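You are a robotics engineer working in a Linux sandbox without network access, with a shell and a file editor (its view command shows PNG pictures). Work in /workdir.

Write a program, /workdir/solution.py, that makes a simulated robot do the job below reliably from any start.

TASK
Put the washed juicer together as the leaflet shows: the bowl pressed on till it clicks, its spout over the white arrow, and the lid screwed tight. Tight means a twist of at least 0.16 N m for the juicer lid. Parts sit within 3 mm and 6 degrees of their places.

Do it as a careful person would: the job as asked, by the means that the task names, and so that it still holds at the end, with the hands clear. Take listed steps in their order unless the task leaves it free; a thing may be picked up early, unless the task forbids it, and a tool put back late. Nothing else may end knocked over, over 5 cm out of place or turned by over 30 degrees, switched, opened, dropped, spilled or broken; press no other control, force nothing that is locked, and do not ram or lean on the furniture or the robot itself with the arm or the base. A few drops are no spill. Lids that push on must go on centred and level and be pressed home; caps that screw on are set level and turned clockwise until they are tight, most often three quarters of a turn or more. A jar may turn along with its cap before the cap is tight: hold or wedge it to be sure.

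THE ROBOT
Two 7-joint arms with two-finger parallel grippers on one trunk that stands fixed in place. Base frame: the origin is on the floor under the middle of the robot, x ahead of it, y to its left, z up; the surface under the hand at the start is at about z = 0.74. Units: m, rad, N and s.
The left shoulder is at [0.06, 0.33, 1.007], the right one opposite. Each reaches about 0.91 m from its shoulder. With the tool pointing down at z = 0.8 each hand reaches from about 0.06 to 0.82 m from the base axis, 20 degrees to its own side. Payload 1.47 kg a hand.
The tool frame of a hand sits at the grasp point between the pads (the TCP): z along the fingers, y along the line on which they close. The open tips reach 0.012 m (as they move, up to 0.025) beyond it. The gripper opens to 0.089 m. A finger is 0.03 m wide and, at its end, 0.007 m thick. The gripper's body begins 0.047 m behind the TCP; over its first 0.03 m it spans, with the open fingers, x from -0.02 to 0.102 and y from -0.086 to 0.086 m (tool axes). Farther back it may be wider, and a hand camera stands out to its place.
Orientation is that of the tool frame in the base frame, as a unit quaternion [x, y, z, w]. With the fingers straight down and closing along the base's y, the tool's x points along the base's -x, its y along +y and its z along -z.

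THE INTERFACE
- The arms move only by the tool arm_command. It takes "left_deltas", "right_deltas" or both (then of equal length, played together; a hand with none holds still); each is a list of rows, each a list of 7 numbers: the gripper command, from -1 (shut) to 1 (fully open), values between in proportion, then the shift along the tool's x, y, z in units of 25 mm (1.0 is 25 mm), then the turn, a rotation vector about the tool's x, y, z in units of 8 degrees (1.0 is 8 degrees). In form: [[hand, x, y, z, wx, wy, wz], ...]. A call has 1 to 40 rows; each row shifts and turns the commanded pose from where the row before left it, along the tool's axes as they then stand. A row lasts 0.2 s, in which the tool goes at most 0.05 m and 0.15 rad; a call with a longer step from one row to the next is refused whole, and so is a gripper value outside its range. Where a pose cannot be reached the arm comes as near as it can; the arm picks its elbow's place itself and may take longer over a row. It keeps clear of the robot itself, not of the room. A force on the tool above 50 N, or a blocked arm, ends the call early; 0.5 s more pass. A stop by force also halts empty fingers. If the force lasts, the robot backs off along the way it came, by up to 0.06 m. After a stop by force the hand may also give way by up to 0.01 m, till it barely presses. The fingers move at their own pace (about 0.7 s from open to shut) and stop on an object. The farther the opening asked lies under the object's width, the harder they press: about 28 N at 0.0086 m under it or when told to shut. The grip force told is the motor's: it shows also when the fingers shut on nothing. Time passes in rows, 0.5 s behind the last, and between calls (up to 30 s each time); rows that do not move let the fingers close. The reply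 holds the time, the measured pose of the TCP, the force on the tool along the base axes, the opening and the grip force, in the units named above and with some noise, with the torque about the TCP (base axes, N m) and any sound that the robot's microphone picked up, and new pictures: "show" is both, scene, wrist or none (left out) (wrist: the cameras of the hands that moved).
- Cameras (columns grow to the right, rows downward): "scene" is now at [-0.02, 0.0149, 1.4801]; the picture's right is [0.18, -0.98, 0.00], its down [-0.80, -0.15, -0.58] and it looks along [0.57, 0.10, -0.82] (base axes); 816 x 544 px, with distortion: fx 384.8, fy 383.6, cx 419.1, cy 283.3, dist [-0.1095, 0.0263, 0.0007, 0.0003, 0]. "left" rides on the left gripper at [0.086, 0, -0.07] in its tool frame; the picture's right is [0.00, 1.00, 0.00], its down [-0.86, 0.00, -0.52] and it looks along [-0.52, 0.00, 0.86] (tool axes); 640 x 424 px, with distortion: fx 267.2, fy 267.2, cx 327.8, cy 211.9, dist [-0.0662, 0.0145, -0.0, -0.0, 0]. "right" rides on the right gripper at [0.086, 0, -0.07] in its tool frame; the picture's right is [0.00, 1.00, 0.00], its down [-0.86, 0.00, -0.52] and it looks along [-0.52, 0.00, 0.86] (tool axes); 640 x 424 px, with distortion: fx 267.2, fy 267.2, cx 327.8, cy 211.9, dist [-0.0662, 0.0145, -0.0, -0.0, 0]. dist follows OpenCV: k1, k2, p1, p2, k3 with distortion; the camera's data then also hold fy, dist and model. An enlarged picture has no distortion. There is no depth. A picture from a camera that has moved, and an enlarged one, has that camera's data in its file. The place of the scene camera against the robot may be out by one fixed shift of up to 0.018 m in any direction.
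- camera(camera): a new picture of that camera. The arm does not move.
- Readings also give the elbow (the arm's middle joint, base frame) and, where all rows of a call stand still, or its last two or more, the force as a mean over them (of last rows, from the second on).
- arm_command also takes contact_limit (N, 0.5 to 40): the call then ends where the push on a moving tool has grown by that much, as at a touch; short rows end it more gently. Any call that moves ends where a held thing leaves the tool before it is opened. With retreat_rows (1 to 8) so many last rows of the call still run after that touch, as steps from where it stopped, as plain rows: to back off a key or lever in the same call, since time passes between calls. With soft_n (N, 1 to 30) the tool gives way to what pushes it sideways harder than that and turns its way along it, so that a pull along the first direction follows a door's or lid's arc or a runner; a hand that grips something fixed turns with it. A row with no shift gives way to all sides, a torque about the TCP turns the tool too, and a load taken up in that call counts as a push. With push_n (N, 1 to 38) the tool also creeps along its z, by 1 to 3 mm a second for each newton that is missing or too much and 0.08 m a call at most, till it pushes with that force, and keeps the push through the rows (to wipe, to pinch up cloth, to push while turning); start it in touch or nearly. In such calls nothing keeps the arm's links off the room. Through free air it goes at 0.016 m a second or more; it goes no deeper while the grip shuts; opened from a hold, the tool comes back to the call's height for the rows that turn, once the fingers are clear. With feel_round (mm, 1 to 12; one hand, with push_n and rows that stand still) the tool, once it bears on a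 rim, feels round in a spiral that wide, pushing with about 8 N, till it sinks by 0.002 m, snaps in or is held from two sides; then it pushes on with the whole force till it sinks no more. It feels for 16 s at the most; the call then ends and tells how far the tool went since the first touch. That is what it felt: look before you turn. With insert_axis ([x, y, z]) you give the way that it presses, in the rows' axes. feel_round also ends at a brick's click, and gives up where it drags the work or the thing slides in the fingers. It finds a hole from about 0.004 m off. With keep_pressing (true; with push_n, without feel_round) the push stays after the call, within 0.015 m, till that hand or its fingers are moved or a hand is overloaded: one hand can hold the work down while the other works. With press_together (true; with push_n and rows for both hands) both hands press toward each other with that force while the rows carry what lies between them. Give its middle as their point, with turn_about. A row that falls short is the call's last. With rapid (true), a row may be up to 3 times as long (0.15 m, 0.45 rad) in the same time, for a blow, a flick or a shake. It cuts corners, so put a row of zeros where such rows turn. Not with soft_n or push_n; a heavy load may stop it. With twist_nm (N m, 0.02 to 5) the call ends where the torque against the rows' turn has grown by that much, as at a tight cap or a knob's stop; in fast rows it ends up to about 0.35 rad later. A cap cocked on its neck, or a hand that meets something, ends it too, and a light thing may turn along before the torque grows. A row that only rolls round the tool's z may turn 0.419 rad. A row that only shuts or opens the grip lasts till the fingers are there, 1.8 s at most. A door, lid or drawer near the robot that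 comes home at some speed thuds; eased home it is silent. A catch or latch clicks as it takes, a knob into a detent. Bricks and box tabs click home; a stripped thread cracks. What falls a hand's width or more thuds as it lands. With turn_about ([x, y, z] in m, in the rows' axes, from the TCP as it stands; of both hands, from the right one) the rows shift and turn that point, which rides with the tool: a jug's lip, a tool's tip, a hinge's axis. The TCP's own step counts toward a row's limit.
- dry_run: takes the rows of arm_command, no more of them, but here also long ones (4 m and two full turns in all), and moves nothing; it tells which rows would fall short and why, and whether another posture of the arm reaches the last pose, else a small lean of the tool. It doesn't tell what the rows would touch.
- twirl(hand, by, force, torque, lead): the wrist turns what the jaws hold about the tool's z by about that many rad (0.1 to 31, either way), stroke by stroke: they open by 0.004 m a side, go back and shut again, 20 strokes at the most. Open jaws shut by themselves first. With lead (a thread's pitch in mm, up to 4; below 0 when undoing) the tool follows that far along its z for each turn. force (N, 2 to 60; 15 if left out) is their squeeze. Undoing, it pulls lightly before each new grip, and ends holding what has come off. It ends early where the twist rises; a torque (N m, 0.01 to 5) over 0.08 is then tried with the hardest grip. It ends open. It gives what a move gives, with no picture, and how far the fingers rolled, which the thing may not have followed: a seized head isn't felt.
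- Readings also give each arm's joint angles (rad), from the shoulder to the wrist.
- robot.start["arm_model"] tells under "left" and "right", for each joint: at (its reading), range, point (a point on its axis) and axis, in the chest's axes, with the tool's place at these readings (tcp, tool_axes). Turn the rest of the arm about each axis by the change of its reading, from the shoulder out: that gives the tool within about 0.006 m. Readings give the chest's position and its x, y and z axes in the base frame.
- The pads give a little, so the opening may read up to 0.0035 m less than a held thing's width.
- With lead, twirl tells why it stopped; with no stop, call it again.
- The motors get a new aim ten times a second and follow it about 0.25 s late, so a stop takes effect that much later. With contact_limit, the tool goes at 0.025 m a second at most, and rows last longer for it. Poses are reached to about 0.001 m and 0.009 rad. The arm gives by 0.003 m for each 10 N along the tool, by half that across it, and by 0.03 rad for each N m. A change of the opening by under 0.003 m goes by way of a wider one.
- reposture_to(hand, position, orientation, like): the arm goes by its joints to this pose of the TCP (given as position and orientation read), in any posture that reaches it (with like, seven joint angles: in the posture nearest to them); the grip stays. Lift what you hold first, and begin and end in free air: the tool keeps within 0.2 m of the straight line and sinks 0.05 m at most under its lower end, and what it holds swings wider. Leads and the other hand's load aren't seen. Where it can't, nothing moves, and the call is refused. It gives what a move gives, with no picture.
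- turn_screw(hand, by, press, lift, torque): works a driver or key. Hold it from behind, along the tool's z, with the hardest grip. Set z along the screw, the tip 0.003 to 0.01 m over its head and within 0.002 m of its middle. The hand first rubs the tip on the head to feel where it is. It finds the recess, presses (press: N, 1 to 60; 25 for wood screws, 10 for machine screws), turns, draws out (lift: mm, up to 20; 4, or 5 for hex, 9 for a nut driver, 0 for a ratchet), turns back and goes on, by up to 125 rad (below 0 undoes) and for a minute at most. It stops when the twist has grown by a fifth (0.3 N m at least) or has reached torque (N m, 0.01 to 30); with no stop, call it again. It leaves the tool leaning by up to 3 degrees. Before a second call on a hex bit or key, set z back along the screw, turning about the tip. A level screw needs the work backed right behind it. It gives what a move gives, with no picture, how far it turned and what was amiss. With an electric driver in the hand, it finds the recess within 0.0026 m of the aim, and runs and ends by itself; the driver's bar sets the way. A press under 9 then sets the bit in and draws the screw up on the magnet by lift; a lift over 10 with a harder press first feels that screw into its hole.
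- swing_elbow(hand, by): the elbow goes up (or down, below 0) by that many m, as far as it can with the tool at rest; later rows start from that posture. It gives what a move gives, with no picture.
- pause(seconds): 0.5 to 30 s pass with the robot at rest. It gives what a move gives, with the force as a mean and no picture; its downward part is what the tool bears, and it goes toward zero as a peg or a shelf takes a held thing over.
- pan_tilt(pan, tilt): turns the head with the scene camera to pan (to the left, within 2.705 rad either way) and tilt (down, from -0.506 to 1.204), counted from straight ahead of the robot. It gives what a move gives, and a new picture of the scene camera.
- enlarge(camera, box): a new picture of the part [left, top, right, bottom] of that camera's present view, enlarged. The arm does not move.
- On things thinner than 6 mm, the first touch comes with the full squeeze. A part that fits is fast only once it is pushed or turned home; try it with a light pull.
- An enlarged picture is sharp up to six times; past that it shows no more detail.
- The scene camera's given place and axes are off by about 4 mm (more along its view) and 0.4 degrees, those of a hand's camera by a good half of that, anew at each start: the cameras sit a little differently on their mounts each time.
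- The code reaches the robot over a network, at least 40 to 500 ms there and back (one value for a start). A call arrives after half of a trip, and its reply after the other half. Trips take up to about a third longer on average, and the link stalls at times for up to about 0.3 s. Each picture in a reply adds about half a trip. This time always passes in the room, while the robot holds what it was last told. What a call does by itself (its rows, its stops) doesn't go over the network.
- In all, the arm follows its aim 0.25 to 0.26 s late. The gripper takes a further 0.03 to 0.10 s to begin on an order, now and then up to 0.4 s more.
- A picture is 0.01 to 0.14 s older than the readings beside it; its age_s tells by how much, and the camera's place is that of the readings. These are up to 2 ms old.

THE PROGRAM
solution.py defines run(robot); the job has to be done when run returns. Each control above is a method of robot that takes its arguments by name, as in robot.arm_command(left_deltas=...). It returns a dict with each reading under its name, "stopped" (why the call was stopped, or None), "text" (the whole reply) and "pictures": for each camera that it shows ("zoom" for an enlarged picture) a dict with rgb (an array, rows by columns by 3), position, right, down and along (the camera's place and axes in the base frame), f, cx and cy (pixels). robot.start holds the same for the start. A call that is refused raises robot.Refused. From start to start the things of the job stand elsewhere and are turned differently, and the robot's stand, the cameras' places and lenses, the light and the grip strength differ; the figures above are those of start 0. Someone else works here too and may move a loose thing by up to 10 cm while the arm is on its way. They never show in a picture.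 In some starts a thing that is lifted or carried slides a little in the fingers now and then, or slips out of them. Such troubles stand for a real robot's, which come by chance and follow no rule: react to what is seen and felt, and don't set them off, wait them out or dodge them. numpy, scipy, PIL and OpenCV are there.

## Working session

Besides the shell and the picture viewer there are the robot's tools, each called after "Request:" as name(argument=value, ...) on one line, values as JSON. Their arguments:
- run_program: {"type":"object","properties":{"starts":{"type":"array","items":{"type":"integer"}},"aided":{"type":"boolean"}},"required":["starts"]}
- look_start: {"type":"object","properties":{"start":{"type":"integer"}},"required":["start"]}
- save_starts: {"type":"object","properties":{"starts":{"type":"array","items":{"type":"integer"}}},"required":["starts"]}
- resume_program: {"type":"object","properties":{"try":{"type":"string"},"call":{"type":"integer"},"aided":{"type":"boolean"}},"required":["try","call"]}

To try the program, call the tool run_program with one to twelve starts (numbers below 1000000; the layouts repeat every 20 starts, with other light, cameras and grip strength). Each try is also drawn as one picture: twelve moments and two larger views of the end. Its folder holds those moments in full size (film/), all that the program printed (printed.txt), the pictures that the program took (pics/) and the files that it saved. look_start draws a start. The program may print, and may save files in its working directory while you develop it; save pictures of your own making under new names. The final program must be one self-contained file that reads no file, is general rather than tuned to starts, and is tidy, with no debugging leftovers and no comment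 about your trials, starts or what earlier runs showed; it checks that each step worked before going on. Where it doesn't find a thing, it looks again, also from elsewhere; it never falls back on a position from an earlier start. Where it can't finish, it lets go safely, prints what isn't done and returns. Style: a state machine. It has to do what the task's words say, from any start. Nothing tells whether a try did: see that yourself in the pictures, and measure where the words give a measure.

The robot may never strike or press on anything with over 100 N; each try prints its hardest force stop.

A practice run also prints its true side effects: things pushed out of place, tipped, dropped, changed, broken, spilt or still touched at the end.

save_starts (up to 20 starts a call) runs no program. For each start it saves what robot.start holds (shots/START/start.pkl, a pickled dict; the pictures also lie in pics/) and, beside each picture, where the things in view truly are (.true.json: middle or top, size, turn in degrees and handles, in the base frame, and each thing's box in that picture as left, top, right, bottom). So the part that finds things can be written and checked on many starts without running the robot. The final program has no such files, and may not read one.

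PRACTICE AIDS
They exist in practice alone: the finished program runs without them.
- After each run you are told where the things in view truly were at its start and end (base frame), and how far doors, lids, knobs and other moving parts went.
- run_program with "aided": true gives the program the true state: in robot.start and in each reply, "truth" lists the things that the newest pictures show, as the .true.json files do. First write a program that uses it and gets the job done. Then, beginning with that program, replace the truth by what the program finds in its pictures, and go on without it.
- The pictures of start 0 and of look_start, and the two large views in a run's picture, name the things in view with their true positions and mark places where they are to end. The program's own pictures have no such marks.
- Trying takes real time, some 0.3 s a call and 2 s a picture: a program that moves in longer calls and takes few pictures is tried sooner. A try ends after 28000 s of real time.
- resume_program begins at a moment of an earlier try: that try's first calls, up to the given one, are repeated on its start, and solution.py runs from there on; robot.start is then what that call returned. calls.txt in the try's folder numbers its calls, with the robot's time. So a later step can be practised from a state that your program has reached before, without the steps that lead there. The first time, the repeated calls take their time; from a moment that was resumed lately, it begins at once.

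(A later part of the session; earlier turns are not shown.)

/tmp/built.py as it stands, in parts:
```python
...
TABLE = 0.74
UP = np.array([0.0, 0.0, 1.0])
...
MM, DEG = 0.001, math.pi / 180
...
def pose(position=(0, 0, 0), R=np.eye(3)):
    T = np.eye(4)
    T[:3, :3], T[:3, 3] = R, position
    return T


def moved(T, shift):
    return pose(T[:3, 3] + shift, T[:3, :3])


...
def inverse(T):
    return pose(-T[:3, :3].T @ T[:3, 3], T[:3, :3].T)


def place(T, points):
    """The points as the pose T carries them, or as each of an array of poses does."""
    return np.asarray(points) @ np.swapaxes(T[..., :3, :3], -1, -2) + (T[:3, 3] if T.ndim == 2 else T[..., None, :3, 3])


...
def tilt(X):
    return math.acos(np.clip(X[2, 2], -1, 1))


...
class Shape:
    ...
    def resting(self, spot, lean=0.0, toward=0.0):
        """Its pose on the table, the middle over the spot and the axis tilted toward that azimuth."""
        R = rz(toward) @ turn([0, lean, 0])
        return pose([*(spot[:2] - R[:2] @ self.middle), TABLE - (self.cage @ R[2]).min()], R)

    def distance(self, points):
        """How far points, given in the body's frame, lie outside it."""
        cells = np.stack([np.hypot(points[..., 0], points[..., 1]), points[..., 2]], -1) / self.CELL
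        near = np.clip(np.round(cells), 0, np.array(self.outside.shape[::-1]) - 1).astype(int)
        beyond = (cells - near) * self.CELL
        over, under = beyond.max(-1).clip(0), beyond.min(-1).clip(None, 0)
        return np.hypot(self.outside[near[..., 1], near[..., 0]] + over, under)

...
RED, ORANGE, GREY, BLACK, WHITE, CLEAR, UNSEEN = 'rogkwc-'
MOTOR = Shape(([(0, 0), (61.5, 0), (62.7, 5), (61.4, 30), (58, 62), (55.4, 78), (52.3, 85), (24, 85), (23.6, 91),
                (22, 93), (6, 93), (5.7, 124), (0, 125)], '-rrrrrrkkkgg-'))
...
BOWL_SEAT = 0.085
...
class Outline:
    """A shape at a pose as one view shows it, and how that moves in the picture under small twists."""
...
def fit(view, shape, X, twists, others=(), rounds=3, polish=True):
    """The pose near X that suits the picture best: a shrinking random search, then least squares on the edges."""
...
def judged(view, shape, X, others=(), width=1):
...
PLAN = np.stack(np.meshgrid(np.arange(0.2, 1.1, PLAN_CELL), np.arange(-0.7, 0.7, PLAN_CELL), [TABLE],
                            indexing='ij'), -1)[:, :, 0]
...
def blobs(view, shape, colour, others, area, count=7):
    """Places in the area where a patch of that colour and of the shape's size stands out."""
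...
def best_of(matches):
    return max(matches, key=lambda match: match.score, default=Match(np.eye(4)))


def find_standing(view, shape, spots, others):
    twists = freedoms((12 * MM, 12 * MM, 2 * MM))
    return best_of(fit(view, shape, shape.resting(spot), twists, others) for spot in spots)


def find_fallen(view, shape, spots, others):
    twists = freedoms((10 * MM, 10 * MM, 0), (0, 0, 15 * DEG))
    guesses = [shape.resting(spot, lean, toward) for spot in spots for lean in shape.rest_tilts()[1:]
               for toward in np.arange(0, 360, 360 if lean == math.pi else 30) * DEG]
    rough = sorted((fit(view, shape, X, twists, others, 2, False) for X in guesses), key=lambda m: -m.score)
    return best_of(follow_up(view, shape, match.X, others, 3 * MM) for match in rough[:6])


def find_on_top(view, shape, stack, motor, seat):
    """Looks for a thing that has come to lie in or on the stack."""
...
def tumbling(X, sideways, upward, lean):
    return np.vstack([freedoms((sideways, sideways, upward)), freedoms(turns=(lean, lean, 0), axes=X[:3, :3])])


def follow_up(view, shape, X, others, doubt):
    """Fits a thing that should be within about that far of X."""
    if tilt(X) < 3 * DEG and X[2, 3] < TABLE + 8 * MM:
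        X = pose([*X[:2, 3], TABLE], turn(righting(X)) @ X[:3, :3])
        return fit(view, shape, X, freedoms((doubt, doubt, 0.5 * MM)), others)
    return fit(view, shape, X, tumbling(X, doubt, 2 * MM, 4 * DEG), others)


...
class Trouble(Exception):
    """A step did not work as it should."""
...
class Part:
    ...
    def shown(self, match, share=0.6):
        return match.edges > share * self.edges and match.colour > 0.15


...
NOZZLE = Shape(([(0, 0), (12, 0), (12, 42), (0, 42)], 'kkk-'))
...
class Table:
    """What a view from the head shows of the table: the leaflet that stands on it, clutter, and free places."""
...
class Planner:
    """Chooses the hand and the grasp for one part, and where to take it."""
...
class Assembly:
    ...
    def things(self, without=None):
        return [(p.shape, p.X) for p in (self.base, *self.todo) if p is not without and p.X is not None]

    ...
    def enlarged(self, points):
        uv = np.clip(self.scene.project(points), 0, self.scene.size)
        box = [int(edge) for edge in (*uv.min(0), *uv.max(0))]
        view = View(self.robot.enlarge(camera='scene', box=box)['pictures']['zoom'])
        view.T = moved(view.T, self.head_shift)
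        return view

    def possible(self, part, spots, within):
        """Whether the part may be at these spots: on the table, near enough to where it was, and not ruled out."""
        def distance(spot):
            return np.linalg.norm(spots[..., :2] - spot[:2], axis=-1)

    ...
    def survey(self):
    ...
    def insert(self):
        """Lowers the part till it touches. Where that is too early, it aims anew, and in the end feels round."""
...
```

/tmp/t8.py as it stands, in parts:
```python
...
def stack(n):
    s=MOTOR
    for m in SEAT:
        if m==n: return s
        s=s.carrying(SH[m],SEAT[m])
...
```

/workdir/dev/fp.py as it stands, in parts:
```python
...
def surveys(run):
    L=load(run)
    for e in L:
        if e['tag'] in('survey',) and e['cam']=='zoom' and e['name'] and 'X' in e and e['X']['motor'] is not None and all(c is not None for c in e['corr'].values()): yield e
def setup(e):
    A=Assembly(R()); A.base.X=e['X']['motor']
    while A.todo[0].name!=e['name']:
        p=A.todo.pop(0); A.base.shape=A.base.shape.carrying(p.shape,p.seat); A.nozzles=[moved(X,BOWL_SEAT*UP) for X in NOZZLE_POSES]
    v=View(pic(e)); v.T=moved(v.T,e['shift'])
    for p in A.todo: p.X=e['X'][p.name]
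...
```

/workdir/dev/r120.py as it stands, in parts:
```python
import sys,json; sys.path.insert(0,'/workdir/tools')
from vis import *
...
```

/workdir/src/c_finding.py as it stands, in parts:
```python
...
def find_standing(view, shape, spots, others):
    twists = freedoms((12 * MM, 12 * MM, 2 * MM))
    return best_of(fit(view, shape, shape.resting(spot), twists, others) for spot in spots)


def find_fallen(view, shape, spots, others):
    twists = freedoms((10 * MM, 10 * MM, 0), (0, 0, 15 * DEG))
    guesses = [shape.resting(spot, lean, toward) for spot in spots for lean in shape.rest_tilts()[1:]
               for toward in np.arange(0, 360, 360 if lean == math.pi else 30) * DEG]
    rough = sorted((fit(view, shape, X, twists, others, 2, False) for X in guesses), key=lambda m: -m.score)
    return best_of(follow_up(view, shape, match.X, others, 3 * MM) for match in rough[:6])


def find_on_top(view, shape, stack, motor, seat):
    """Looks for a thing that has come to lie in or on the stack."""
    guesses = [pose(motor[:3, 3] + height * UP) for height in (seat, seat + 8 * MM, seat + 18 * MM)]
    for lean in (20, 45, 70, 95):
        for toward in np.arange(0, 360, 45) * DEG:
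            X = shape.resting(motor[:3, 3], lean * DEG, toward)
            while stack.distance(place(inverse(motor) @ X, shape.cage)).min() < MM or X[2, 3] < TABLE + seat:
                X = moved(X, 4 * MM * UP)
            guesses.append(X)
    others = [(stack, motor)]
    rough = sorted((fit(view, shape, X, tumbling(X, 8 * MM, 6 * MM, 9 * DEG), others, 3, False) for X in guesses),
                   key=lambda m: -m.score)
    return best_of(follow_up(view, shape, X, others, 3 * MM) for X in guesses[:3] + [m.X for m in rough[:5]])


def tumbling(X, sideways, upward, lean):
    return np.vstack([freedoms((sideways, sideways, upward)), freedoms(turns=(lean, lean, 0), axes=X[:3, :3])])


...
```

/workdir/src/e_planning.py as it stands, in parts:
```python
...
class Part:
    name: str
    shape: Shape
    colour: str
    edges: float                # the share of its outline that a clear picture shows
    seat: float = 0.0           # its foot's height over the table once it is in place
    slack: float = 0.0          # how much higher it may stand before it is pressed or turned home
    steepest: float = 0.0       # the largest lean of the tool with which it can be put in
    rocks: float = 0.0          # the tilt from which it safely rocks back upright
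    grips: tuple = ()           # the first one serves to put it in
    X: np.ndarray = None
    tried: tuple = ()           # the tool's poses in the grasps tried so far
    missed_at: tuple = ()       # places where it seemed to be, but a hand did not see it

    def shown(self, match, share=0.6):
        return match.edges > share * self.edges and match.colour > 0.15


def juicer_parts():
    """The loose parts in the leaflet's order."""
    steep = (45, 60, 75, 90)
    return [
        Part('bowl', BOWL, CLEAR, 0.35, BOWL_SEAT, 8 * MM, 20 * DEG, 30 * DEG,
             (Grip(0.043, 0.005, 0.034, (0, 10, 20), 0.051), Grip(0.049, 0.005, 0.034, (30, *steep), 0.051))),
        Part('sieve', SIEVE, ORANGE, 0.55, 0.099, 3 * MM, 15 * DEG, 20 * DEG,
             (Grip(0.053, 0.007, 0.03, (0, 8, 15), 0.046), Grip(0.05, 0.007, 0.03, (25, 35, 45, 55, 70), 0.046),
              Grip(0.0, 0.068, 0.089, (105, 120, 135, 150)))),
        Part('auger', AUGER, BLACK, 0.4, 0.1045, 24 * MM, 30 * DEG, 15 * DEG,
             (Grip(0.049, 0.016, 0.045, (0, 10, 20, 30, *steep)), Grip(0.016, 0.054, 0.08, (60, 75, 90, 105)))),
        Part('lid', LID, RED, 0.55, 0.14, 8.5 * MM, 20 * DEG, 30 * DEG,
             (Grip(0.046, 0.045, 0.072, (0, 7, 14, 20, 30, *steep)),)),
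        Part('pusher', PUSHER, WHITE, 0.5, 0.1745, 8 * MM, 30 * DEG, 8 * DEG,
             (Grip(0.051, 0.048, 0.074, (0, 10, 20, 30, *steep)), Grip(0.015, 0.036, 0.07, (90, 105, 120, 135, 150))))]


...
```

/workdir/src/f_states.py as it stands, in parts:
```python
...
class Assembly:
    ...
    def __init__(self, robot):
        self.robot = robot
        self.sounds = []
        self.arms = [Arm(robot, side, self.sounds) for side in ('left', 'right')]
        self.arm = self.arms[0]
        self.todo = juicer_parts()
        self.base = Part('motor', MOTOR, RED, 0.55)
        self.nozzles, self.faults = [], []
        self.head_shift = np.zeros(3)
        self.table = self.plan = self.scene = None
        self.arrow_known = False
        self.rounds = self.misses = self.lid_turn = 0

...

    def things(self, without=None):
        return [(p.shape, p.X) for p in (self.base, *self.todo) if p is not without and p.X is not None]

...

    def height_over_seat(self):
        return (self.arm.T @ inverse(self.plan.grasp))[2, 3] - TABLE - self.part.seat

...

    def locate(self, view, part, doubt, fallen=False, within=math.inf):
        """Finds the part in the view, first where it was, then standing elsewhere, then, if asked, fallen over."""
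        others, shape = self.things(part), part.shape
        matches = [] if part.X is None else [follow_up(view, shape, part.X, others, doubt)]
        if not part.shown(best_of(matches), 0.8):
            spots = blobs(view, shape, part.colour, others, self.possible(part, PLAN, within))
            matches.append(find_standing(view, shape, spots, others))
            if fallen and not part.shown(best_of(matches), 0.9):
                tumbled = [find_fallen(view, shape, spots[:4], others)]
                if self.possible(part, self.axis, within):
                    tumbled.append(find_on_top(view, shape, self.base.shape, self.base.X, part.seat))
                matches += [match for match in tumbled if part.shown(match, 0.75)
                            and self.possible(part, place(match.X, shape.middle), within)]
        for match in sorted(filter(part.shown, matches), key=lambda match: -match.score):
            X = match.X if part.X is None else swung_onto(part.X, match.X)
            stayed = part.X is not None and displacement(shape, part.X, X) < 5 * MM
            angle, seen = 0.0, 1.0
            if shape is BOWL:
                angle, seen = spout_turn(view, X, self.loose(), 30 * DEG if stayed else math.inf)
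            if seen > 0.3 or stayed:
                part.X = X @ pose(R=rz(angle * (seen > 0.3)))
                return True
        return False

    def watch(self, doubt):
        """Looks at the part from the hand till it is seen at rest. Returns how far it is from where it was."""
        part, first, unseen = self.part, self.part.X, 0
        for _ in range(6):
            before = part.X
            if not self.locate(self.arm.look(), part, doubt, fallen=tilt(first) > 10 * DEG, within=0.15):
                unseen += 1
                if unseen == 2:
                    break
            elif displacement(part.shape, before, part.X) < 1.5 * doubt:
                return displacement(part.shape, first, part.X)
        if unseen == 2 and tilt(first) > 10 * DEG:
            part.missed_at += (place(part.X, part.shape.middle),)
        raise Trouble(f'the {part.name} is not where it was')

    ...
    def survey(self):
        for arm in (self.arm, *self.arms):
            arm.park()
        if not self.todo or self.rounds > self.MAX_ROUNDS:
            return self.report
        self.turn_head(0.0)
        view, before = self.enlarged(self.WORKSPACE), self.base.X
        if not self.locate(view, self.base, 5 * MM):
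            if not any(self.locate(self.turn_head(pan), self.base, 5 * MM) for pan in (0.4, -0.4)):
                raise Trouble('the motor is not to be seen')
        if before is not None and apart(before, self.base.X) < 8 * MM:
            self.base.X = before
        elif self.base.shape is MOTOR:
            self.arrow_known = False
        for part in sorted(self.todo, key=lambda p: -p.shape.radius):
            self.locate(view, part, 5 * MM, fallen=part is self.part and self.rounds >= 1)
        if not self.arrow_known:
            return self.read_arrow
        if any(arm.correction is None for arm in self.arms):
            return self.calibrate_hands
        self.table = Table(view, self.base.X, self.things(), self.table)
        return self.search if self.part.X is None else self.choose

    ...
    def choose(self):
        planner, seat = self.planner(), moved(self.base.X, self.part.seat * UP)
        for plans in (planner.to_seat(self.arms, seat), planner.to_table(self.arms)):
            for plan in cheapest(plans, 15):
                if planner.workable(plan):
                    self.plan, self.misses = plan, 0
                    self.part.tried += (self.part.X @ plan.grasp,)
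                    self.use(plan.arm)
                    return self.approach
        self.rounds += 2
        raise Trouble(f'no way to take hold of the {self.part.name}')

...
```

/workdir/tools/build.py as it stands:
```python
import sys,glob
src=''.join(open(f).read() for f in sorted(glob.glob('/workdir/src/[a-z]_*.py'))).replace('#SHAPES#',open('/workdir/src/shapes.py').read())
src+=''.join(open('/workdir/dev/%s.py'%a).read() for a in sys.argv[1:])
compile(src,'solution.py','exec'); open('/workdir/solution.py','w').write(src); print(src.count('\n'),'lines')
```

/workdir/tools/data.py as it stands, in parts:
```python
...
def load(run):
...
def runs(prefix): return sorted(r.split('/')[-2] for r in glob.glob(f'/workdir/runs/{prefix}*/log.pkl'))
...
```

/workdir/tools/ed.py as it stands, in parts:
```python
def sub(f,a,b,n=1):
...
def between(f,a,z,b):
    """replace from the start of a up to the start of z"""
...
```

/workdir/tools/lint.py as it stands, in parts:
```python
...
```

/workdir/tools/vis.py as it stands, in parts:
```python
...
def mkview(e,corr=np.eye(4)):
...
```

```bash
cd /workdir && cat > dev/tp.py <<'E'
"""scores of true matches"""
import sys; sys.path.insert(0,'/workdir/dev')
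from fp import *
import collections,time
out=collections.defaultdict(list)
for run in sum([runs(p) for p in sys.argv[1:]],[]):
    for e in load(run):
        if 'X' not in e or not e['name'] or e['X']['motor'] is None or any(c is None for c in e['corr'].values()): continue
        head=e['cam']=='zoom' and e['tag'] in('survey','search'); hand=e['tag'] in('approach',)
        if not(head or hand): continue
        A,v=setup(e)
        if hand: v,_=mkview(e,e['corr'][e['cam']])
        for part in A.todo if head else A.todo[:1]:
            if part.name not in e['truth'] or part.X is None: continue
            t=e['truth'][part.name]; c=np.array(t['centre'])
            if np.linalg.norm(place(part.X,part.shape.middle)-c)>(0.03 if part.name=='bowl' else 0.012): continue
            m=follow_up(v,part.shape,part.X,A.things(part),2*MM); o=Outline(v,part.shape,m.X,A.things(part))
            out[part.name,'head' if head else 'hand','up' if t['tilt']<10 else 'down',o.share>0.6].append((m.edges/part.edges,m.colour))
for k in sorted(out):
    a=np.array(out[k]); print(k,len(a),'edges',np.round(np.percentile(a[:,0],[0,5,50]),2),'colour',np.round(np.percentile(a[:,1],[0,5,50]),2))
E
time python3 dev/tp.py 026 031 033 034 035 036
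```

```text
('auger', 'hand', 'down', np.True_) 8 edges [0.92 0.94 1.14] colour [0.84 0.85 0.92]
('auger', 'hand', 'up', np.True_) 46 edges [1.   1.07 1.26] colour [0.72 0.77 0.89]
('auger', 'head', 'down', np.True_) 9 edges [0.75 0.75 1.11] colour [0.81 0.81 0.87]
('auger', 'head', 'up', np.False_) 3 edges [1.42 1.42 1.42] colour [0.81 0.81 0.81]
('auger', 'head', 'up', np.True_) 213 edges [0.33 0.92 1.14] colour [0.07 0.4  0.86]
('bowl', 'hand', 'down', np.True_) 1 edges [1.06 1.06 1.06] colour [0.81 0.81 0.81]
('bowl', 'hand', 'up', np.True_) 52 edges [1.1  1.14 1.2 ] colour [0.33 0.4  0.52]
('bowl', 'head', 'down', np.True_) 1 edges [1.07 1.07 1.07] colour [0.81 0.81 0.81]
('bowl', 'head', 'up', np.True_) 49 edges [0.88 0.92 1.  ] colour [0.62 0.62 0.72]
('lid', 'hand', 'up', np.True_) 45 edges [0.96 0.98 1.02] colour [0.7  0.73 0.8 ]
('lid', 'head', 'up', np.True_) 272 edges [1.03 1.06 1.09] colour [0.74 0.84 0.91]
('pusher', 'hand', 'down', np.True_) 5 edges [1.15 1.17 1.26] colour [0.9  0.91 0.94]
('pusher', 'hand', 'up', np.True_) 37 edges [0.8  0.91 1.06] colour [0.7  0.78 0.9 ]
('pusher', 'head', 'down', np.False_) 1 edges [0. 0. 0.] colour [0. 0. 0.]
('pusher', 'head', 'down', np.True_) 6 edges [0.91 0.91 0.95] colour [0.78 0.79 0.87]
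('pusher', 'head', 'up', np.True_) 295 edges [0.74 0.94 1.04] colour [0.59 0.71 0.81]
('sieve', 'hand', 'down', np.True_) 15 edges [1.11 1.13 1.19] colour [0.67 0.67 0.81]
('sieve', 'hand', 'up', np.True_) 49 edges [1.22 1.23 1.28] colour [0.69 0.7  0.77]
('sieve', 'head', 'down', np.True_) 15 edges [0.92 0.93 1.1 ] colour [0.73 0.75 0.81]
('sieve', 'head', 'up', np.False_) 1 edges [0.79 0.79 0.79] colour [0.61 0.61 0.61]
('sieve', 'head', 'up', np.True_) 103 edges [0.78 0.95 1.02] colour [0.72 0.74 0.83]
real	2m0.420s
user	2m3.296s
sys	0m2.229s
```

```bash
cd /workdir && cat > /tmp/e.py <<'E'
import sys; sys.path.insert(0,'/workdir/tools')
from ed import *
sub('f','''        self.table = self.plan = self.scene = None
''','''        self.table = self.plan = self.scene = None
        self.surveys = []
''')
between('f','''    def things(self, without=None):''','''    def height_over_seat''','''    def stack(self):
        return [(self.base.shape, self.base.X)] + [(NOZZLE, self.base.X @ X) for X in self.nozzles]

    def things(self, without=None):
        parts = [(p.shape, p.X) for p in self.todo if p is not without and p.X is not None]
        return parts if without is self.base else self.stack() + parts

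    def loose(self):
        """The parts whose turn is still to come."""
        return [(p.shape, p.X) for p in self.todo[1:] if p.X is not None]

    def planner(self):
        return Planner(self.table, self.part, self.loose(), self.stack())

''')
between('f','''    def locate(self, view''','''        for match in sorted(filter''','''    def credible(self, part, match, within):
        """Whether a find at a new place is the part. One on the stack must have appeared since the first survey."""
        middle = place(match.X, part.shape.middle)
        if match.colour < part.tint or not self.possible(part, middle, within):
            return False
        if part is self.base or np.linalg.norm((middle - self.axis)[:2]) > MOTOR.radius + 0.012:
            return True
        first, last = (judged(self.surveys[i], part.shape, match.X, self.things(part), 2.5) for i in (0, -1))
        return middle[2] > TABLE + BOWL_SEAT and last.score > first.score + 0.1

    def locate(self, view, part, doubt, fallen=False, within=math.inf):
        """Finds the part in the view, first where it was, then standing elsewhere, then, if asked, fallen over."""
        others, shape = self.things(part), part.shape
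        matches = [] if part.X is None else [follow_up(view, shape, part.X, others, doubt)]
        if not part.shown(best_of(matches), 0.8):
            spots = blobs(view, shape, part.colour, others, self.possible(part, PLAN, within))
            matches += [m for m in find_standing(view, shape, spots, others) if self.credible(part, m, within)]
            if fallen and not part.shown(best_of(matches), 0.9):
                tumbled = find_fallen(view, shape, spots[:4], others)
                if len(self.surveys) > 1 and self.possible(part, self.axis, within):
                    tumbled += find_on_top(view, shape, self.stack(), part.seat)
                matches += [m for m in tumbled if part.shown(m, 0.75) and self.credible(part, m, within)]
''')
sub('c','''    return best_of(fit(view, shape, shape.resting(spot), twists, others) for spot in spots)''','''    return [fit(view, shape, shape.resting(spot), twists, others) for spot in spots]''')
sub('c','''    return best_of(follow_up(view, shape, match.X, others, 3 * MM) for match in rough[:6])''','''    return [follow_up(view, shape, match.X, others, 3 * MM) for match in rough[:6]]''')
between('c','''def find_on_top''','''def tumbling''','''def find_on_top(view, shape, stack, seat):
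    """Looks for a thing that has come to lie in or on the stack."""
    body, motor = stack[0]
    guesses = [pose(motor[:3, 3] + height * UP) for height in (seat, seat + 8 * MM, seat + 18 * MM)]
    for lean in (20, 45, 70, 95):
        for toward in np.arange(0, 360, 45) * DEG:
            X = shape.resting(motor[:3, 3], lean * DEG, toward)
            while body.distance(place(inverse(motor) @ X, shape.cage)).min() < MM or X[2, 3] < TABLE + seat:
                X = moved(X, 4 * MM * UP)
            guesses.append(X)
    rough = sorted((fit(view, shape, X, tumbling(X, 8 * MM, 6 * MM, 9 * DEG), stack, 3, False) for X in guesses),
                   key=lambda m: -m.score)
    return [follow_up(view, shape, X, stack, 3 * MM) for X in guesses[:3] + [m.X for m in rough[:5]]]


''')
sub('e','''    seat: float = 0.0           # its foot's''','''    tint: float                 # the least share of its surface that shows its colour
    seat: float = 0.0           # its foot's''')
sub('e',"CLEAR, 0.35, BOWL_SEAT","CLEAR, 0.35, 0.25, BOWL_SEAT")
sub('e',"ORANGE, 0.55, 0.099","ORANGE, 0.55, 0.45, 0.099")
sub('e',"BLACK, 0.4, 0.1045","BLACK, 0.4, 0.55, 0.1045")
sub('e',"RED, 0.55, 0.14","RED, 0.55, 0.45, 0.14")
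sub('e',"WHITE, 0.5, 0.1745","WHITE, 0.5, 0.45, 0.1745")
sub('f',"Part('motor', MOTOR, RED, 0.55)","Part('motor', MOTOR, RED, 0.55, 0.25)")
sub('e',"# places where it seemed to be, but a hand did not see it","# places where it seemed to be, but a hand did not get it")
sub('f','''        if unseen == 2 and tilt(first) > 10 * DEG:
''','''        if unseen == 2:
''')
sub('f','''        view, before = self.enlarged(self.WORKSPACE), self.base.X
''','''        view, before = self.enlarged(self.WORKSPACE), self.base.X
        self.surveys = (self.surveys[:1] if self.part.tried else []) + [view]
''')
sub('f','''        self.rounds += 2
        raise Trouble(f'no way''','''        self.part.missed_at += (place(self.part.X, self.part.shape.middle),)
        self.part.X = None
        self.rounds += 1
        raise Trouble(f'no way''')
E
python3 /tmp/e.py && python3 dev/r120.py 2>&1 | tail -30
```

```text
101 lid True (array([0.409, 0.021, 0.74 ]), 0)
101 auger False (array([ 0.716, -0.052,  0.74 ]), 0)
101 pusher True (array([ 0.431, -0.171,  0.74 ]), 0)
leaflet 0.7860000000000005 0.3240000000000001
0.26 right True 10 there True onward True
0.69 right True 20 there True onward True
0.89 right True 20 there True onward True
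1.02 right True 30 there True onward True
1.05 right True 0 there True onward True
1.15 left True 20 there True onward True
1.2 right True 30 there True onward True
1.29 right True 10 there True onward True
2.24 left True 20 there True onward True
2.37 left True 30 there True onward True
2.6 left True 30 there True onward True
1.71 right False 10 there True onward True
2.14 right False 20 there True onward True
2.2 right False 20 there True onward True
2.45 right False 0 there True onward True
2.52 right False 30 there True onward True
2.53 right False 30 there True onward True
2.61 right False 10 there True onward True
2.78 left False 20 there True onward True
3.07 right False 10 there True onward True
3.38 right False 20 there True onward True
3.45 right False 45 there True onward True
3.48 right False 20 there True onward True
3.48 right False 45 there True onward True
3.69 right False 30 there True onward True
3.7 left False 20 there True onward True
```

```bash
cd /workdir && sed -i 's/    for p in A.todo: p.X=e\[.X.\]\[p.name\]/&\n    A.surveys=[v]/' dev/fp.py && (python3 dev/fp2.py 0 035 036 > /tmp/fp0.txt & python3 dev/fp2.py 1 035 036 > /tmp/fp1.txt; wait; cat /tmp/fp0.txt /tmp/fp1.txt | sort -k4,4 -k3,3)
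cat > dev/top.py <<'E'
import sys; sys.path.insert(0,'/workdir/dev')
from fp import *
for run in runs('0'):
    try: S=list(surveys(run))
    except Exception as x: continue
    first={}
    for e in S:
        first.setdefault(e['name'],e)
        t=e['truth'].get(e['name'])
        if not t or first[e['name']] is e: continue
        c=np.array(t['centre'])
        A,v=setup(e); A.surveys=[setup(first[e['name']])[1],v]; A.table=Table(v,A.base.X,A.things(),None); part=A.part; part.X=None
        ok=A.locate(v,part,5*MM,fallen=True)
        d=np.linalg.norm(place(part.X,part.shape.middle)-c) if ok else -1
        if c[2]>0.81 or not ok or d>0.03: print(run,e['i'],part.name,'true',c,t['tilt'],'found',ok and (np.round(place(part.X,part.shape.middle),3),round(tilt(part.X)/DEG)),flush=True)
E
python3 dev/top.py 2>&1 | cut -c1-150
```

```text
036_start42 13 bowl bowl [0.248 0.49  0.047] 79 edges 0.89 colour 0.91
019_start11 50 lid true [ 0.538 -0.194  0.837] 0 found False
019_start11 53 lid true [ 0.538 -0.194  0.837] 0 found False
019_start11 55 lid true [ 0.538 -0.194  0.837] 0 found False
019_start15 39 auger true [0.745 0.012 0.773] 0 found False
019_start15 41 auger true [0.745 0.012 0.773] 0 found False
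019_start15 43 auger true [0.745 0.012 0.773] 0 found False
019_start3 32 sieve true [0.569 0.082 0.876] 2 found (array([0.566, 0.083, 0.881]), 1)
033_start4 94 pusher true [ 0.003 -0.473  0.022] 82 found False
033_start4 108 pusher true [ 0.003 -0.473  0.022] 82 found False
033_start4 124 pusher true [ 0.003 -0.473  0.022] 82 found False
033_start4 142 pusher true [ 0.003 -0.473  0.022] 82 found False
033_start7 85 pusher true [0.302 0.227 0.022] 82 found False
033_start7 97 pusher true [0.302 0.227 0.022] 82 found False
033_start7 109 pusher true [0.302 0.227 0.022] 82 found False
033_start7 121 pusher true [0.302 0.227 0.022] 82 found False
033_start7 135 pusher true [0.302 0.227 0.022] 82 found False
033_start7 147 pusher true [0.302 0.227 0.022] 82 found False
033_start7 159 pusher true [0.302 0.227 0.022] 82 found False
033_start7 171 pusher true [0.302 0.227 0.022] 82 found False
034_start0 56 auger true [ 0.561 -0.034  0.887] 25 found (array([ 0.567, -0.025,  0.909]), 39)
034_start0 78 auger true [ 0.561 -0.034  0.887] 25 found (array([ 0.567, -0.024,  0.909]), 39)
034_start0 84 auger true [ 0.561 -0.034  0.887] 25 found (array([ 0.567, -0.025,  0.909]), 39)
034_start0 101 lid true [ 0.193 -0.542  0.041] 120 found False
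034_start0 117 lid true [ 0.278 -0.575  0.041] 120 found False
034_start11 35 sieve true [ 0.226 -0.162  0.039] 69 found False
034_start11 51 sieve true [ 0.227 -0.161  0.039] 69 found False
034_start11 62 sieve true [ 0.227 -0.161  0.039] 69 found False
034_start3 50 auger true [0.566 0.077 0.893] 57 found (array([0.572, 0.082, 0.89 ]), 64)
034_start3 52 auger true [0.566 0.077 0.893] 57 found (array([0.566, 0.081, 0.905]), 47)
034_start3 54 auger true [0.566 0.077 0.893] 57 found False
034_start3 56 auger true [0.566 0.077 0.893] 57 found (array([0.568, 0.082, 0.894]), 65)
034_start5 35 sieve true [ 0.551 -0.465  0.039] 69 found False
034_start5 46 sieve true [ 0.686 -0.621  0.039] 69 found False
034_start5 57 sieve true [ 0.686 -0.621  0.039] 69 found False
034_start5 68 sieve true [ 0.686 -0.621  0.039] 69 found False
034_start5 79 sieve true [ 0.686 -0.621  0.039] 69 found False
034_start5 90 sieve true [ 0.686 -0.621  0.039] 69 found False
034_start5 101 sieve true [ 0.686 -0.621  0.039] 69 found False
034_start5 112 sieve true [ 0.686 -0.621  0.039] 69 found False
034_start5 123 sieve true [ 0.686 -0.621  0.039] 69 found False
034_start5 134 sieve true [ 0.686 -0.621  0.039] 69 found False
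```

```bash
cd /workdir && python3 tools/build.py && python3 tools/lint.py && python3 tools/build.py wrap
```

```text
1597 lines
long []
1667 lines
```

Request:
run_program(starts=[120,124,125,126,127,128,129,130,131,132,133,135], aided=true)

```text
start 120: the program ran to its end; ended at 357 s after 173 calls; force stops 0; side effects: none; picture: runs/048_start120/film.png
truly, at the start (base frame, m): juicer sieve middle [0.64, -0.172, 0.771], turned 91.0 degrees; juicer auger middle [0.716, -0.052, 0.773], turned -37.0 degrees; juicer pusher middle [0.43, -0.172, 0.773], turned 73.0 degrees; juicer bowl middle [0.569, 0.221, 0.772], turned 49.0 degrees; juicer lid middle [0.406, 0.021, 0.782], turned 59.0 degrees; juicer motor middle [0.57, -0.025, 0.802], turned -90.0 degrees; blue bottle hood middle [0.465, 0.365, 0.762], turned 90.0 degrees
truly, at the end (base frame, m): juicer sieve middle [0.57, -0.025, 0.87], turned 108.0 degrees; juicer pusher middle [0.569, -0.025, 0.947], turned 72.0 degrees; juicer bowl middle [0.549, -0.036, 0.857], turned -90.0 degrees; juicer lid middle [0.57, -0.025, 0.922], turned 111.0 degrees; yellow bottle collar middle [0.455, 0.455, 0.751], turned 90.0 degrees; mineral cartridge middle [0.605, -0.675, 0.785], turned 90.0 degrees; baby bottle caddy middle [0.595, 0.675, 0.76], turned -90.0 degrees; blue bottle collar middle [0.545, 0.455, 0.751], turned 90.0 degrees; filter seal middle [0.53, -0.815, 0.76], turned 90.0 degrees; blue bottle hood middle [0.465, 0.365, 0.762], turned 90.0 degrees; sediment cartridge middle [0.655, -0.605, 0.785], turned 90.0 degrees; pink bottle hood middle [0.555, 0.365, 0.762], turned 90.0 degrees; filter seal middle [0.53, -0.89, 0.76], turned 90.0 degrees; pink bottle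 collar middle [0.635, 0.455, 0.751], turned 90.0 degrees; blue baby bottle middle [0.465, 0.975, 0.8], turned -130.0 degrees; seal board middle [0.53, -0.89, 0.749], turned -90.0 degrees
The juicer is put together.

start 124: the program ran to its end; ended at 324 s after 184 calls; force stops 0; side effects: none; picture: runs/048_start124/film.png
truly, at the start (base frame, m): juicer sieve middle [0.667, -0.181, 0.771], turned 41.0 degrees; juicer auger middle [0.412, -0.044, 0.773], turned -130.0 degrees; juicer pusher middle [0.413, -0.133, 0.773], turned 89.0 degrees; juicer bowl middle [0.674, 0.175, 0.772], turned -98.0 degrees; juicer lid middle [0.479, 0.134, 0.782], turned -116.0 degrees; blue bottle hood middle [0.465, 0.365, 0.762], turned 90.0 degrees; pink bottle hood middle [0.555, 0.365, 0.762], turned 90.0 degrees; juicer motor middle [0.57, -0.025, 0.802], turned -90.0 degrees; yellow bottle collar middle [0.455, 0.455, 0.751], turned 90.0 degrees; yellow bottle hood middle [0.645, 0.365, 0.762], turned 90.0 degrees; blue bottle collar middle [0.545, 0.455, 0.751], turned 90.0 degrees
truly, at the end (base frame, m): juicer sieve middle [0.571, -0.025, 0.87], turned 58.0 degrees; juicer auger middle [0.57, -0.025, 0.877], turned -27.0 degrees; juicer pusher middle [0.57, -0.026, 0.947], turned 110.0 degrees; juicer bowl middle [0.549, -0.036, 0.857], turned -89.0 degrees; juicer lid middle [0.57, -0.025, 0.922], turned -127.0 degrees; yellow bottle collar middle [0.455, 0.455, 0.751], turned 90.0 degrees; mineral cartridge middle [0.605, -0.675, 0.785], turned 90.0 degrees; baby bottle caddy middle [0.595, 0.675, 0.76], turned -90.0 degrees; blue bottle collar middle [0.545, 0.455, 0.751], turned 90.0 degrees; filter seal middle [0.53, -0.815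, 0.76], turned 90.0 degrees; blue bottle hood middle [0.465, 0.365, 0.762], turned 90.0 degrees; sediment cartridge middle [0.655, -0.605, 0.785], turned 90.0 degrees; pink bottle hood middle [0.555, 0.365, 0.762], turned 90.0 degrees; filter seal middle [0.53, -0.89, 0.76], turned 90.0 degrees; pink bottle collar middle [0.635, 0.455, 0.751], turned 90.0 degrees; blue baby bottle middle [0.465, 0.975, 0.8], turned -130.0 degrees
The juicer is put together.

start 125: the program ran to its end; ended at 315 s after 175 calls; force stops 0; side effects: none; picture: runs/048_start125/film.png
truly, at the start (base frame, m): juicer sieve middle [0.657, -0.291, 0.771], turned -168.0 degrees; juicer auger middle [0.776, -0.072, 0.773], turned -39.0 degrees; juicer pusher middle [0.48, -0.142, 0.773], turned -170.0 degrees; juicer bowl middle [0.688, 0.098, 0.772], turned 174.0 degrees; juicer lid middle [0.511, 0.055, 0.782], turned 82.0 degrees; blue bottle hood middle [0.515, 0.265, 0.762], turned 90.0 degrees; juicer motor middle [0.62, -0.125, 0.802], turned -90.0 degrees
truly, at the end (base frame, m): juicer sieve middle [0.621, -0.125, 0.87], turned -151.0 degrees; juicer auger middle [0.62, -0.125, 0.877], turned -33.0 degrees; juicer pusher middle [0.621, -0.125, 0.947], turned 176.0 degrees; juicer bowl middle [0.599, -0.136, 0.857], turned -91.0 degrees; juicer lid middle [0.62, -0.125, 0.922], turned 50.0 degrees; blue baby bottle middle [0.515, 0.875, 0.8], turned -130.0 degrees; baby bottle caddy middle [0.645, 0.575, 0.76], turned -90.0 degrees; pink baby bottle middle [0.6, 0.875, 0.8], turned 90.0 degrees; mineral cartridge middle [0.655, -0.775, 0.785], turned 90.0 degrees; yellow bottle collar middle [0.505, 0.355, 0.751], turned 90.0 degrees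; sediment cartridge middle [0.705, -0.705, 0.785], turned 90.0 degrees
The juicer is put together.

start 126: the program ran to its end; ended at 578 s after 295 calls; force stops 0; side effects: jc pusher on the floor; picture: runs/048_start126/film.png
truly, at the start (base frame, m): juicer sieve middle [0.693, -0.131, 0.771], turned -23.0 degrees; juicer auger middle [0.479, -0.031, 0.773], turned 4.0 degrees; juicer pusher middle [0.438, 0.072, 0.773], turned -86.0 degrees; juicer bowl middle [0.709, 0.289, 0.772], turned -70.0 degrees; juicer lid middle [0.469, 0.28, 0.782], turned 139.0 degrees; blue bottle hood middle [0.515, 0.415, 0.762], turned 90.0 degrees; juicer motor middle [0.62, 0.025, 0.802], turned -90.0 degrees
truly, at the end (base frame, m): juicer sieve middle [0.621, 0.025, 0.87], turned -39.0 degrees; juicer pusher middle [0.716, 0.218, 0.022], turned -49.0 degrees; juicer bowl middle [0.599, 0.014, 0.857], turned -90.0 degrees; juicer lid middle [0.62, 0.025, 0.922], turned 116.0 degrees; yellow bottle collar middle [0.505, 0.505, 0.751], turned 90.0 degrees; blue bottle hood middle [0.515, 0.415, 0.762], turned 90.0 degrees; filter seal middle [0.58, -0.765, 0.76], turned 90.0 degrees; mineral cartridge middle [0.655, -0.625, 0.785], turned 90.0 degrees; blue bottle collar middle [0.595, 0.505, 0.751], turned 90.0 degrees; filter seal middle [0.58, -0.84, 0.76], turned 90.0 degrees; baby bottle caddy middle [0.645, 0.725, 0.76], turned -90.0 degrees; pink bottle hood middle [0.605, 0.415, 0.762], turned 90.0 degrees; seal board middle [0.58, -0.84, 0.749], turned -90.0 degrees; sediment cartridge middle [0.705, -0.555, 0.785], turned 90.0 degrees
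carry: the part slipped out of the fingers
carry: the part slipped out of the fingers
approach: the pusher is not where it was
approach: the pusher is not where it was
search: the pusher is not to be seen
approach: the pusher is not where it was
approach: the pusher is not where it was
Not done: the pusher is not in its place.

start 127: the program ran to its end; ended at 338 s after 176 calls; force stops 0; side effects: none; picture: runs/048_start127/film.png
truly, at the start (base frame, m): juicer sieve middle [0.625, -0.177, 0.771], turned 44.0 degrees; juicer auger middle [0.406, 0.008, 0.773], turned 43.0 degrees; juicer pusher middle [0.495, -0.214, 0.773], turned 85.0 degrees; juicer bowl middle [0.658, 0.227, 0.772], turned 81.0 degrees; juicer lid middle [0.449, 0.2, 0.782], turned -61.0 degrees; juicer motor middle [0.57, -0.025, 0.802], turned -90.0 degrees
truly, at the end (base frame, m): juicer sieve middle [0.57, -0.025, 0.87], turned 59.0 degrees; juicer auger middle [0.57, -0.026, 0.877], turned 88.0 degrees; juicer pusher middle [0.57, -0.024, 0.947], turned 101.0 degrees; juicer bowl middle [0.549, -0.036, 0.857], turned -90.0 degrees; juicer lid middle [0.57, -0.025, 0.922], turned -83.0 degrees; yellow bottle collar middle [0.455, 0.455, 0.751], turned 90.0 degrees; mineral cartridge middle [0.605, -0.675, 0.785], turned 90.0 degrees; baby bottle caddy middle [0.595, 0.675, 0.76], turned -90.0 degrees; filter seal middle [0.53, -0.815, 0.76], turned 90.0 degrees; blue bottle collar middle [0.545, 0.455, 0.751], turned 90.0 degrees; sediment cartridge middle [0.655, -0.605, 0.785], turned 90.0 degrees; blue bottle hood middle [0.465, 0.365, 0.762], turned 90.0 degrees; pink bottle hood middle [0.555, 0.365, 0.762], turned 90.0 degrees; filter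 seal middle [0.53, -0.89, 0.76], turned 90.0 degrees; pink bottle collar middle [0.635, 0.455, 0.751], turned 90.0 degrees; blue baby bottle middle [0.465, 0.975, 0.8], turned -130.0 degrees
The juicer is put together.

start 128: the program ran to its end; ended at 346 s after 180 calls; force stops 0; side effects: none; picture: runs/048_start128/film.png
truly, at the start (base frame, m): juicer sieve middle [0.724, -0.13, 0.771], turned -138.0 degrees; juicer auger middle [0.486, 0.028, 0.773], turned -110.0 degrees; juicer pusher middle [0.513, -0.194, 0.773], turned 114.0 degrees; juicer bowl middle [0.698, 0.261, 0.772], turned -30.0 degrees; juicer lid middle [0.525, 0.229, 0.782], turned 93.0 degrees; blue bottle hood middle [0.515, 0.415, 0.762], turned 90.0 degrees
truly, at the end (base frame, m): juicer sieve middle [0.621, 0.026, 0.87], turned -121.0 degrees; juicer pusher middle [0.619, 0.026, 0.947], turned 128.0 degrees; juicer bowl middle [0.599, 0.014, 0.857], turned -90.0 degrees; juicer lid middle [0.62, 0.025, 0.922], turned 70.0 degrees; yellow bottle collar middle [0.505, 0.505, 0.751], turned 90.0 degrees; blue bottle hood middle [0.515, 0.415, 0.762], turned 90.0 degrees; filter seal middle [0.58, -0.765, 0.76], turned 90.0 degrees; mineral cartridge middle [0.655, -0.625, 0.785], turned 90.0 degrees; blue bottle collar middle [0.595, 0.505, 0.751], turned 90.0 degrees; filter seal middle [0.58, -0.84, 0.76], turned 90.0 degrees; baby bottle caddy middle [0.645, 0.725, 0.76], turned -90.0 degrees; pink bottle hood middle [0.605, 0.415, 0.762], turned 90.0 degrees; seal board middle [0.58, -0.84, 0.749], turned -90.0 degrees; sediment cartridge middle [0.705, -0.555, 0.785], turned 90.0 degrees
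The juicer is put together.

start 129: the program ran to its end; ended at 329 s after 189 calls; force stops 0; side effects: none; picture: runs/048_start129/film.png
truly, at the start (base frame, m): juicer sieve middle [0.706, -0.227, 0.771], turned -85.0 degrees; juicer auger middle [0.471, -0.232, 0.773], turned 14.0 degrees; juicer pusher middle [0.6, -0.243, 0.773], turned 114.0 degrees; juicer bowl middle [0.673, 0.127, 0.772], turned 75.0 degrees; juicer lid middle [0.444, 0.061, 0.782], turned -139.0 degrees; blue bottle hood middle [0.515, 0.315, 0.762], turned 90.0 degrees; juicer motor middle [0.62, -0.075, 0.802], turned -90.0 degrees; pink bottle hood middle [0.605, 0.315, 0.762], turned 90.0 degrees; yellow bottle collar middle [0.505, 0.405, 0.751], turned 90.0 degrees; yellow bottle hood middle [0.695, 0.315, 0.762], turned 90.0 degrees; blue bottle collar middle [0.595, 0.405, 0.751], turned 90.0 degrees
truly, at the end (base frame, m): juicer sieve middle [0.62, -0.076, 0.87], turned -71.0 degrees; juicer auger middle [0.62, -0.074, 0.877], turned -148.0 degrees; juicer pusher middle [0.621, -0.075, 0.947], turned 110.0 degrees; juicer bowl middle [0.599, -0.086, 0.857], turned -90.0 degrees; juicer lid middle [0.62, -0.075, 0.922], turned -152.0 degrees; yellow bottle collar middle [0.505, 0.405, 0.751], turned 90.0 degrees; mineral cartridge middle [0.655, -0.725, 0.785], turned 90.0 degrees; baby bottle caddy middle [0.645, 0.625, 0.76], turned -90.0 degrees; blue baby bottle middle [0.515, 0.925, 0.8], turned -130.0 degrees; sediment cartridge middle [0.705, -0.655, 0.785], turned 90.0 degrees; blue bottle collar middle [0.595, 0.405, 0.751], turned 90.0 degrees; filter seal middle [0.58, -0.865, 0.76], turned 90.0 degrees; blue bottle hood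 middle [0.515, 0.315, 0.762], turned 90.0 degrees
carry: the part slipped out of the fingers
The juicer is put together.

start 130: the program ran to its end; ended at 333 s after 174 calls; force stops 0; side effects: none; picture: runs/048_start130/film.png
truly, at the start (base frame, m): juicer sieve middle [0.674, -0.123, 0.771], turned 60.0 degrees; juicer auger middle [0.532, -0.122, 0.773], turned -97.0 degrees; juicer pusher middle [0.547, -0.196, 0.773], turned 83.0 degrees; juicer bowl middle [0.655, 0.212, 0.772], turned 11.0 degrees; juicer lid middle [0.453, 0.048, 0.782], turned 108.0 degrees
truly, at the end (base frame, m): juicer sieve middle [0.619, 0.025, 0.87], turned 44.0 degrees; juicer pusher middle [0.62, 0.025, 0.947], turned 94.0 degrees; juicer bowl middle [0.599, 0.014, 0.857], turned -90.0 degrees; juicer lid middle [0.62, 0.025, 0.922], turned 141.0 degrees; yellow bottle collar middle [0.505, 0.505, 0.751], turned 90.0 degrees; blue bottle hood middle [0.515, 0.415, 0.762], turned 90.0 degrees; filter seal middle [0.58, -0.765, 0.76], turned 90.0 degrees; mineral cartridge middle [0.655, -0.625, 0.785], turned 90.0 degrees; blue bottle collar middle [0.595, 0.505, 0.751], turned 90.0 degrees; filter seal middle [0.58, -0.84, 0.76], turned 90.0 degrees; pink bottle hood middle [0.605, 0.415, 0.762], turned 90.0 degrees; baby bottle caddy middle [0.645, 0.725, 0.76], turned -90.0 degrees; seal board middle [0.58, -0.84, 0.749], turned -90.0 degrees; sediment cartridge middle [0.705, -0.555, 0.785], turned 90.0 degrees
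The juicer is put together.

start 131: the program ran to its end; ended at 452 s after 233 calls; force stops 0; side effects: none; picture: runs/048_start131/film.png
truly, at the start (base frame, m): juicer sieve middle [0.768, -0.221, 0.771], turned -52.0 degrees; juicer auger middle [0.635, -0.236, 0.773], turned -121.0 degrees; juicer pusher middle [0.537, -0.085, 0.773], turned 112.0 degrees; juicer bowl middle [0.706, 0.184, 0.772], turned 178.0 degrees; juicer lid middle [0.516, 0.08, 0.782], turned -93.0 degrees; juicer motor middle [0.67, -0.075, 0.802], turned -90.0 degrees; blue bottle hood middle [0.565, 0.315, 0.762], turned 90.0 degrees
truly, at the end (base frame, m): juicer sieve middle [0.67, -0.075, 0.87], turned -137.0 degrees; juicer auger middle [0.67, -0.075, 0.877], turned -93.0 degrees; juicer pusher middle [0.669, -0.074, 0.947], turned 83.0 degrees; juicer bowl middle [0.649, -0.086, 0.857], turned -89.0 degrees; juicer lid middle [0.67, -0.075, 0.922], turned -117.0 degrees; yellow bottle collar middle [0.555, 0.405, 0.751], turned 90.0 degrees; blue baby bottle middle [0.565, 0.925, 0.8], turned -130.0 degrees
carry: the part slipped out of the fingers
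carry: the part slipped out of the fingers
The juicer is put together.

start 132: the program ran to its end; ended at 317 s after 177 calls; force stops 0; side effects: none; picture: runs/048_start132/film.png
truly, at the start (base frame, m): juicer sieve middle [0.685, -0.149, 0.771], turned -51.0 degrees; juicer auger middle [0.512, -0.168, 0.773], turned 129.0 degrees; juicer pusher middle [0.498, -0.052, 0.773], turned 42.0 degrees; juicer bowl middle [0.722, 0.173, 0.772], turned -93.0 degrees; juicer lid middle [0.51, 0.182, 0.782], turned 165.0 degrees; blue bottle hood middle [0.515, 0.415, 0.762], turned 90.0 degrees; juicer motor middle [0.62, 0.025, 0.802], turned -90.0 degrees; pink bottle hood middle [0.605, 0.415, 0.762], turned 90.0 degrees; yellow bottle collar middle [0.505, 0.505, 0.751], turned 90.0 degrees; yellow bottle hood middle [0.695, 0.415, 0.762], turned 90.0 degrees
truly, at the end (base frame, m): juicer sieve middle [0.62, 0.024, 0.87], turned -65.0 degrees; juicer pusher middle [0.62, 0.027, 0.947], turned 162.0 degrees; juicer bowl middle [0.599, 0.014, 0.857], turned -89.0 degrees; juicer lid middle [0.62, 0.025, 0.922], turned 155.0 degrees; yellow bottle collar middle [0.505, 0.505, 0.751], turned 90.0 degrees; blue bottle hood middle [0.515, 0.415, 0.762], turned 90.0 degrees; filter seal middle [0.58, -0.765, 0.76], turned 90.0 degrees; mineral cartridge middle [0.655, -0.625, 0.785], turned 90.0 degrees; blue bottle collar middle [0.595, 0.505, 0.751], turned 90.0 degrees; filter seal middle [0.58, -0.84, 0.76], turned 90.0 degrees; baby bottle caddy middle [0.645, 0.725, 0.76], turned -90.0 degrees; pink bottle hood middle [0.605, 0.415, 0.762], turned 90.0 degrees; seal board middle [0.58, -0.84, 0.749], turned -90.0 degrees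; sediment cartridge middle [0.705, -0.555, 0.785], turned 90.0 degrees
The juicer is put together.

start 133: the program ran to its end; ended at 378 s after 174 calls; force stops 0; side effects: none; picture: runs/048_start133/film.png
truly, at the start (base frame, m): juicer sieve middle [0.726, -0.136, 0.771], turned -161.0 degrees; juicer auger middle [0.74, 0.086, 0.773], turned 157.0 degrees; juicer pusher middle [0.561, -0.143, 0.773], turned -19.0 degrees; juicer bowl middle [0.544, 0.252, 0.772], turned 111.0 degrees; juicer lid middle [0.436, -0.068, 0.782], turned -35.0 degrees; juicer motor middle [0.62, 0.025, 0.802], turned -90.0 degrees; blue bottle hood middle [0.515, 0.415, 0.762], turned 90.0 degrees; pink bottle hood middle [0.605, 0.415, 0.762], turned 90.0 degrees
truly, at the end (base frame, m): juicer sieve middle [0.621, 0.025, 0.87], turned -145.0 degrees; juicer pusher middle [0.621, 0.025, 0.947], turned 11.0 degrees; juicer bowl middle [0.599, 0.014, 0.857], turned -90.0 degrees; juicer lid middle [0.62, 0.025, 0.922], turned -14.0 degrees; yellow bottle collar middle [0.505, 0.505, 0.751], turned 90.0 degrees; blue bottle hood middle [0.515, 0.415, 0.762], turned 90.0 degrees; filter seal middle [0.58, -0.765, 0.76], turned 90.0 degrees; mineral cartridge middle [0.655, -0.625, 0.785], turned 90.0 degrees; blue bottle collar middle [0.595, 0.505, 0.751], turned 90.0 degrees; filter seal middle [0.58, -0.84, 0.76], turned 90.0 degrees; baby bottle caddy middle [0.645, 0.725, 0.76], turned -90.0 degrees; pink bottle hood middle [0.605, 0.415, 0.762], turned 90.0 degrees; seal board middle [0.58, -0.84, 0.749], turned -90.0 degrees; sediment cartridge middle [0.705, -0.555, 0.785], turned 90.0 degrees
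The juicer is put together.

start 135: the program ran to its end; ended at 317 s after 182 calls; force stops 0; side effects: none; picture: runs/048_start135/film.png
truly, at the start (base frame, m): juicer sieve middle [0.628, -0.066, 0.771], turned 17.0 degrees; juicer auger middle [0.745, 0.012, 0.773], turned -56.0 degrees; juicer pusher middle [0.493, -0.013, 0.773], turned 2.0 degrees; juicer bowl middle [0.641, 0.336, 0.772], turned 174.0 degrees; juicer lid middle [0.473, 0.218, 0.782], turned -86.0 degrees; juicer motor middle [0.62, 0.075, 0.802], turned -90.0 degrees; blue bottle hood middle [0.515, 0.465, 0.762], turned 90.0 degrees; pink bottle hood middle [0.605, 0.465, 0.762], turned 90.0 degrees
truly, at the end (base frame, m): juicer sieve middle [0.62, 0.076, 0.87], turned 47.0 degrees; juicer pusher middle [0.62, 0.076, 0.947], turned 62.0 degrees; juicer bowl middle [0.598, 0.064, 0.857], turned -91.0 degrees; juicer lid middle [0.62, 0.075, 0.922], turned -100.0 degrees; yellow bottle collar middle [0.505, 0.555, 0.751], turned 90.0 degrees; blue bottle hood middle [0.515, 0.465, 0.762], turned 90.0 degrees; filter seal middle [0.58, -0.715, 0.76], turned 90.0 degrees; blue bottle collar middle [0.595, 0.555, 0.751], turned 90.0 degrees; mineral cartridge middle [0.655, -0.575, 0.785], turned 90.0 degrees; filter seal middle [0.58, -0.79, 0.76], turned 90.0 degrees; pink bottle hood middle [0.605, 0.465, 0.762], turned 90.0 degrees; seal board middle [0.58, -0.79, 0.749], turned -90.0 degrees; filter seal middle [0.58, -0.865, 0.76], turned 90.0 degrees; baby bottle caddy middle [0.645, 0.775, 0.76], turned -90.0 degrees
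The juicer is put together.
```

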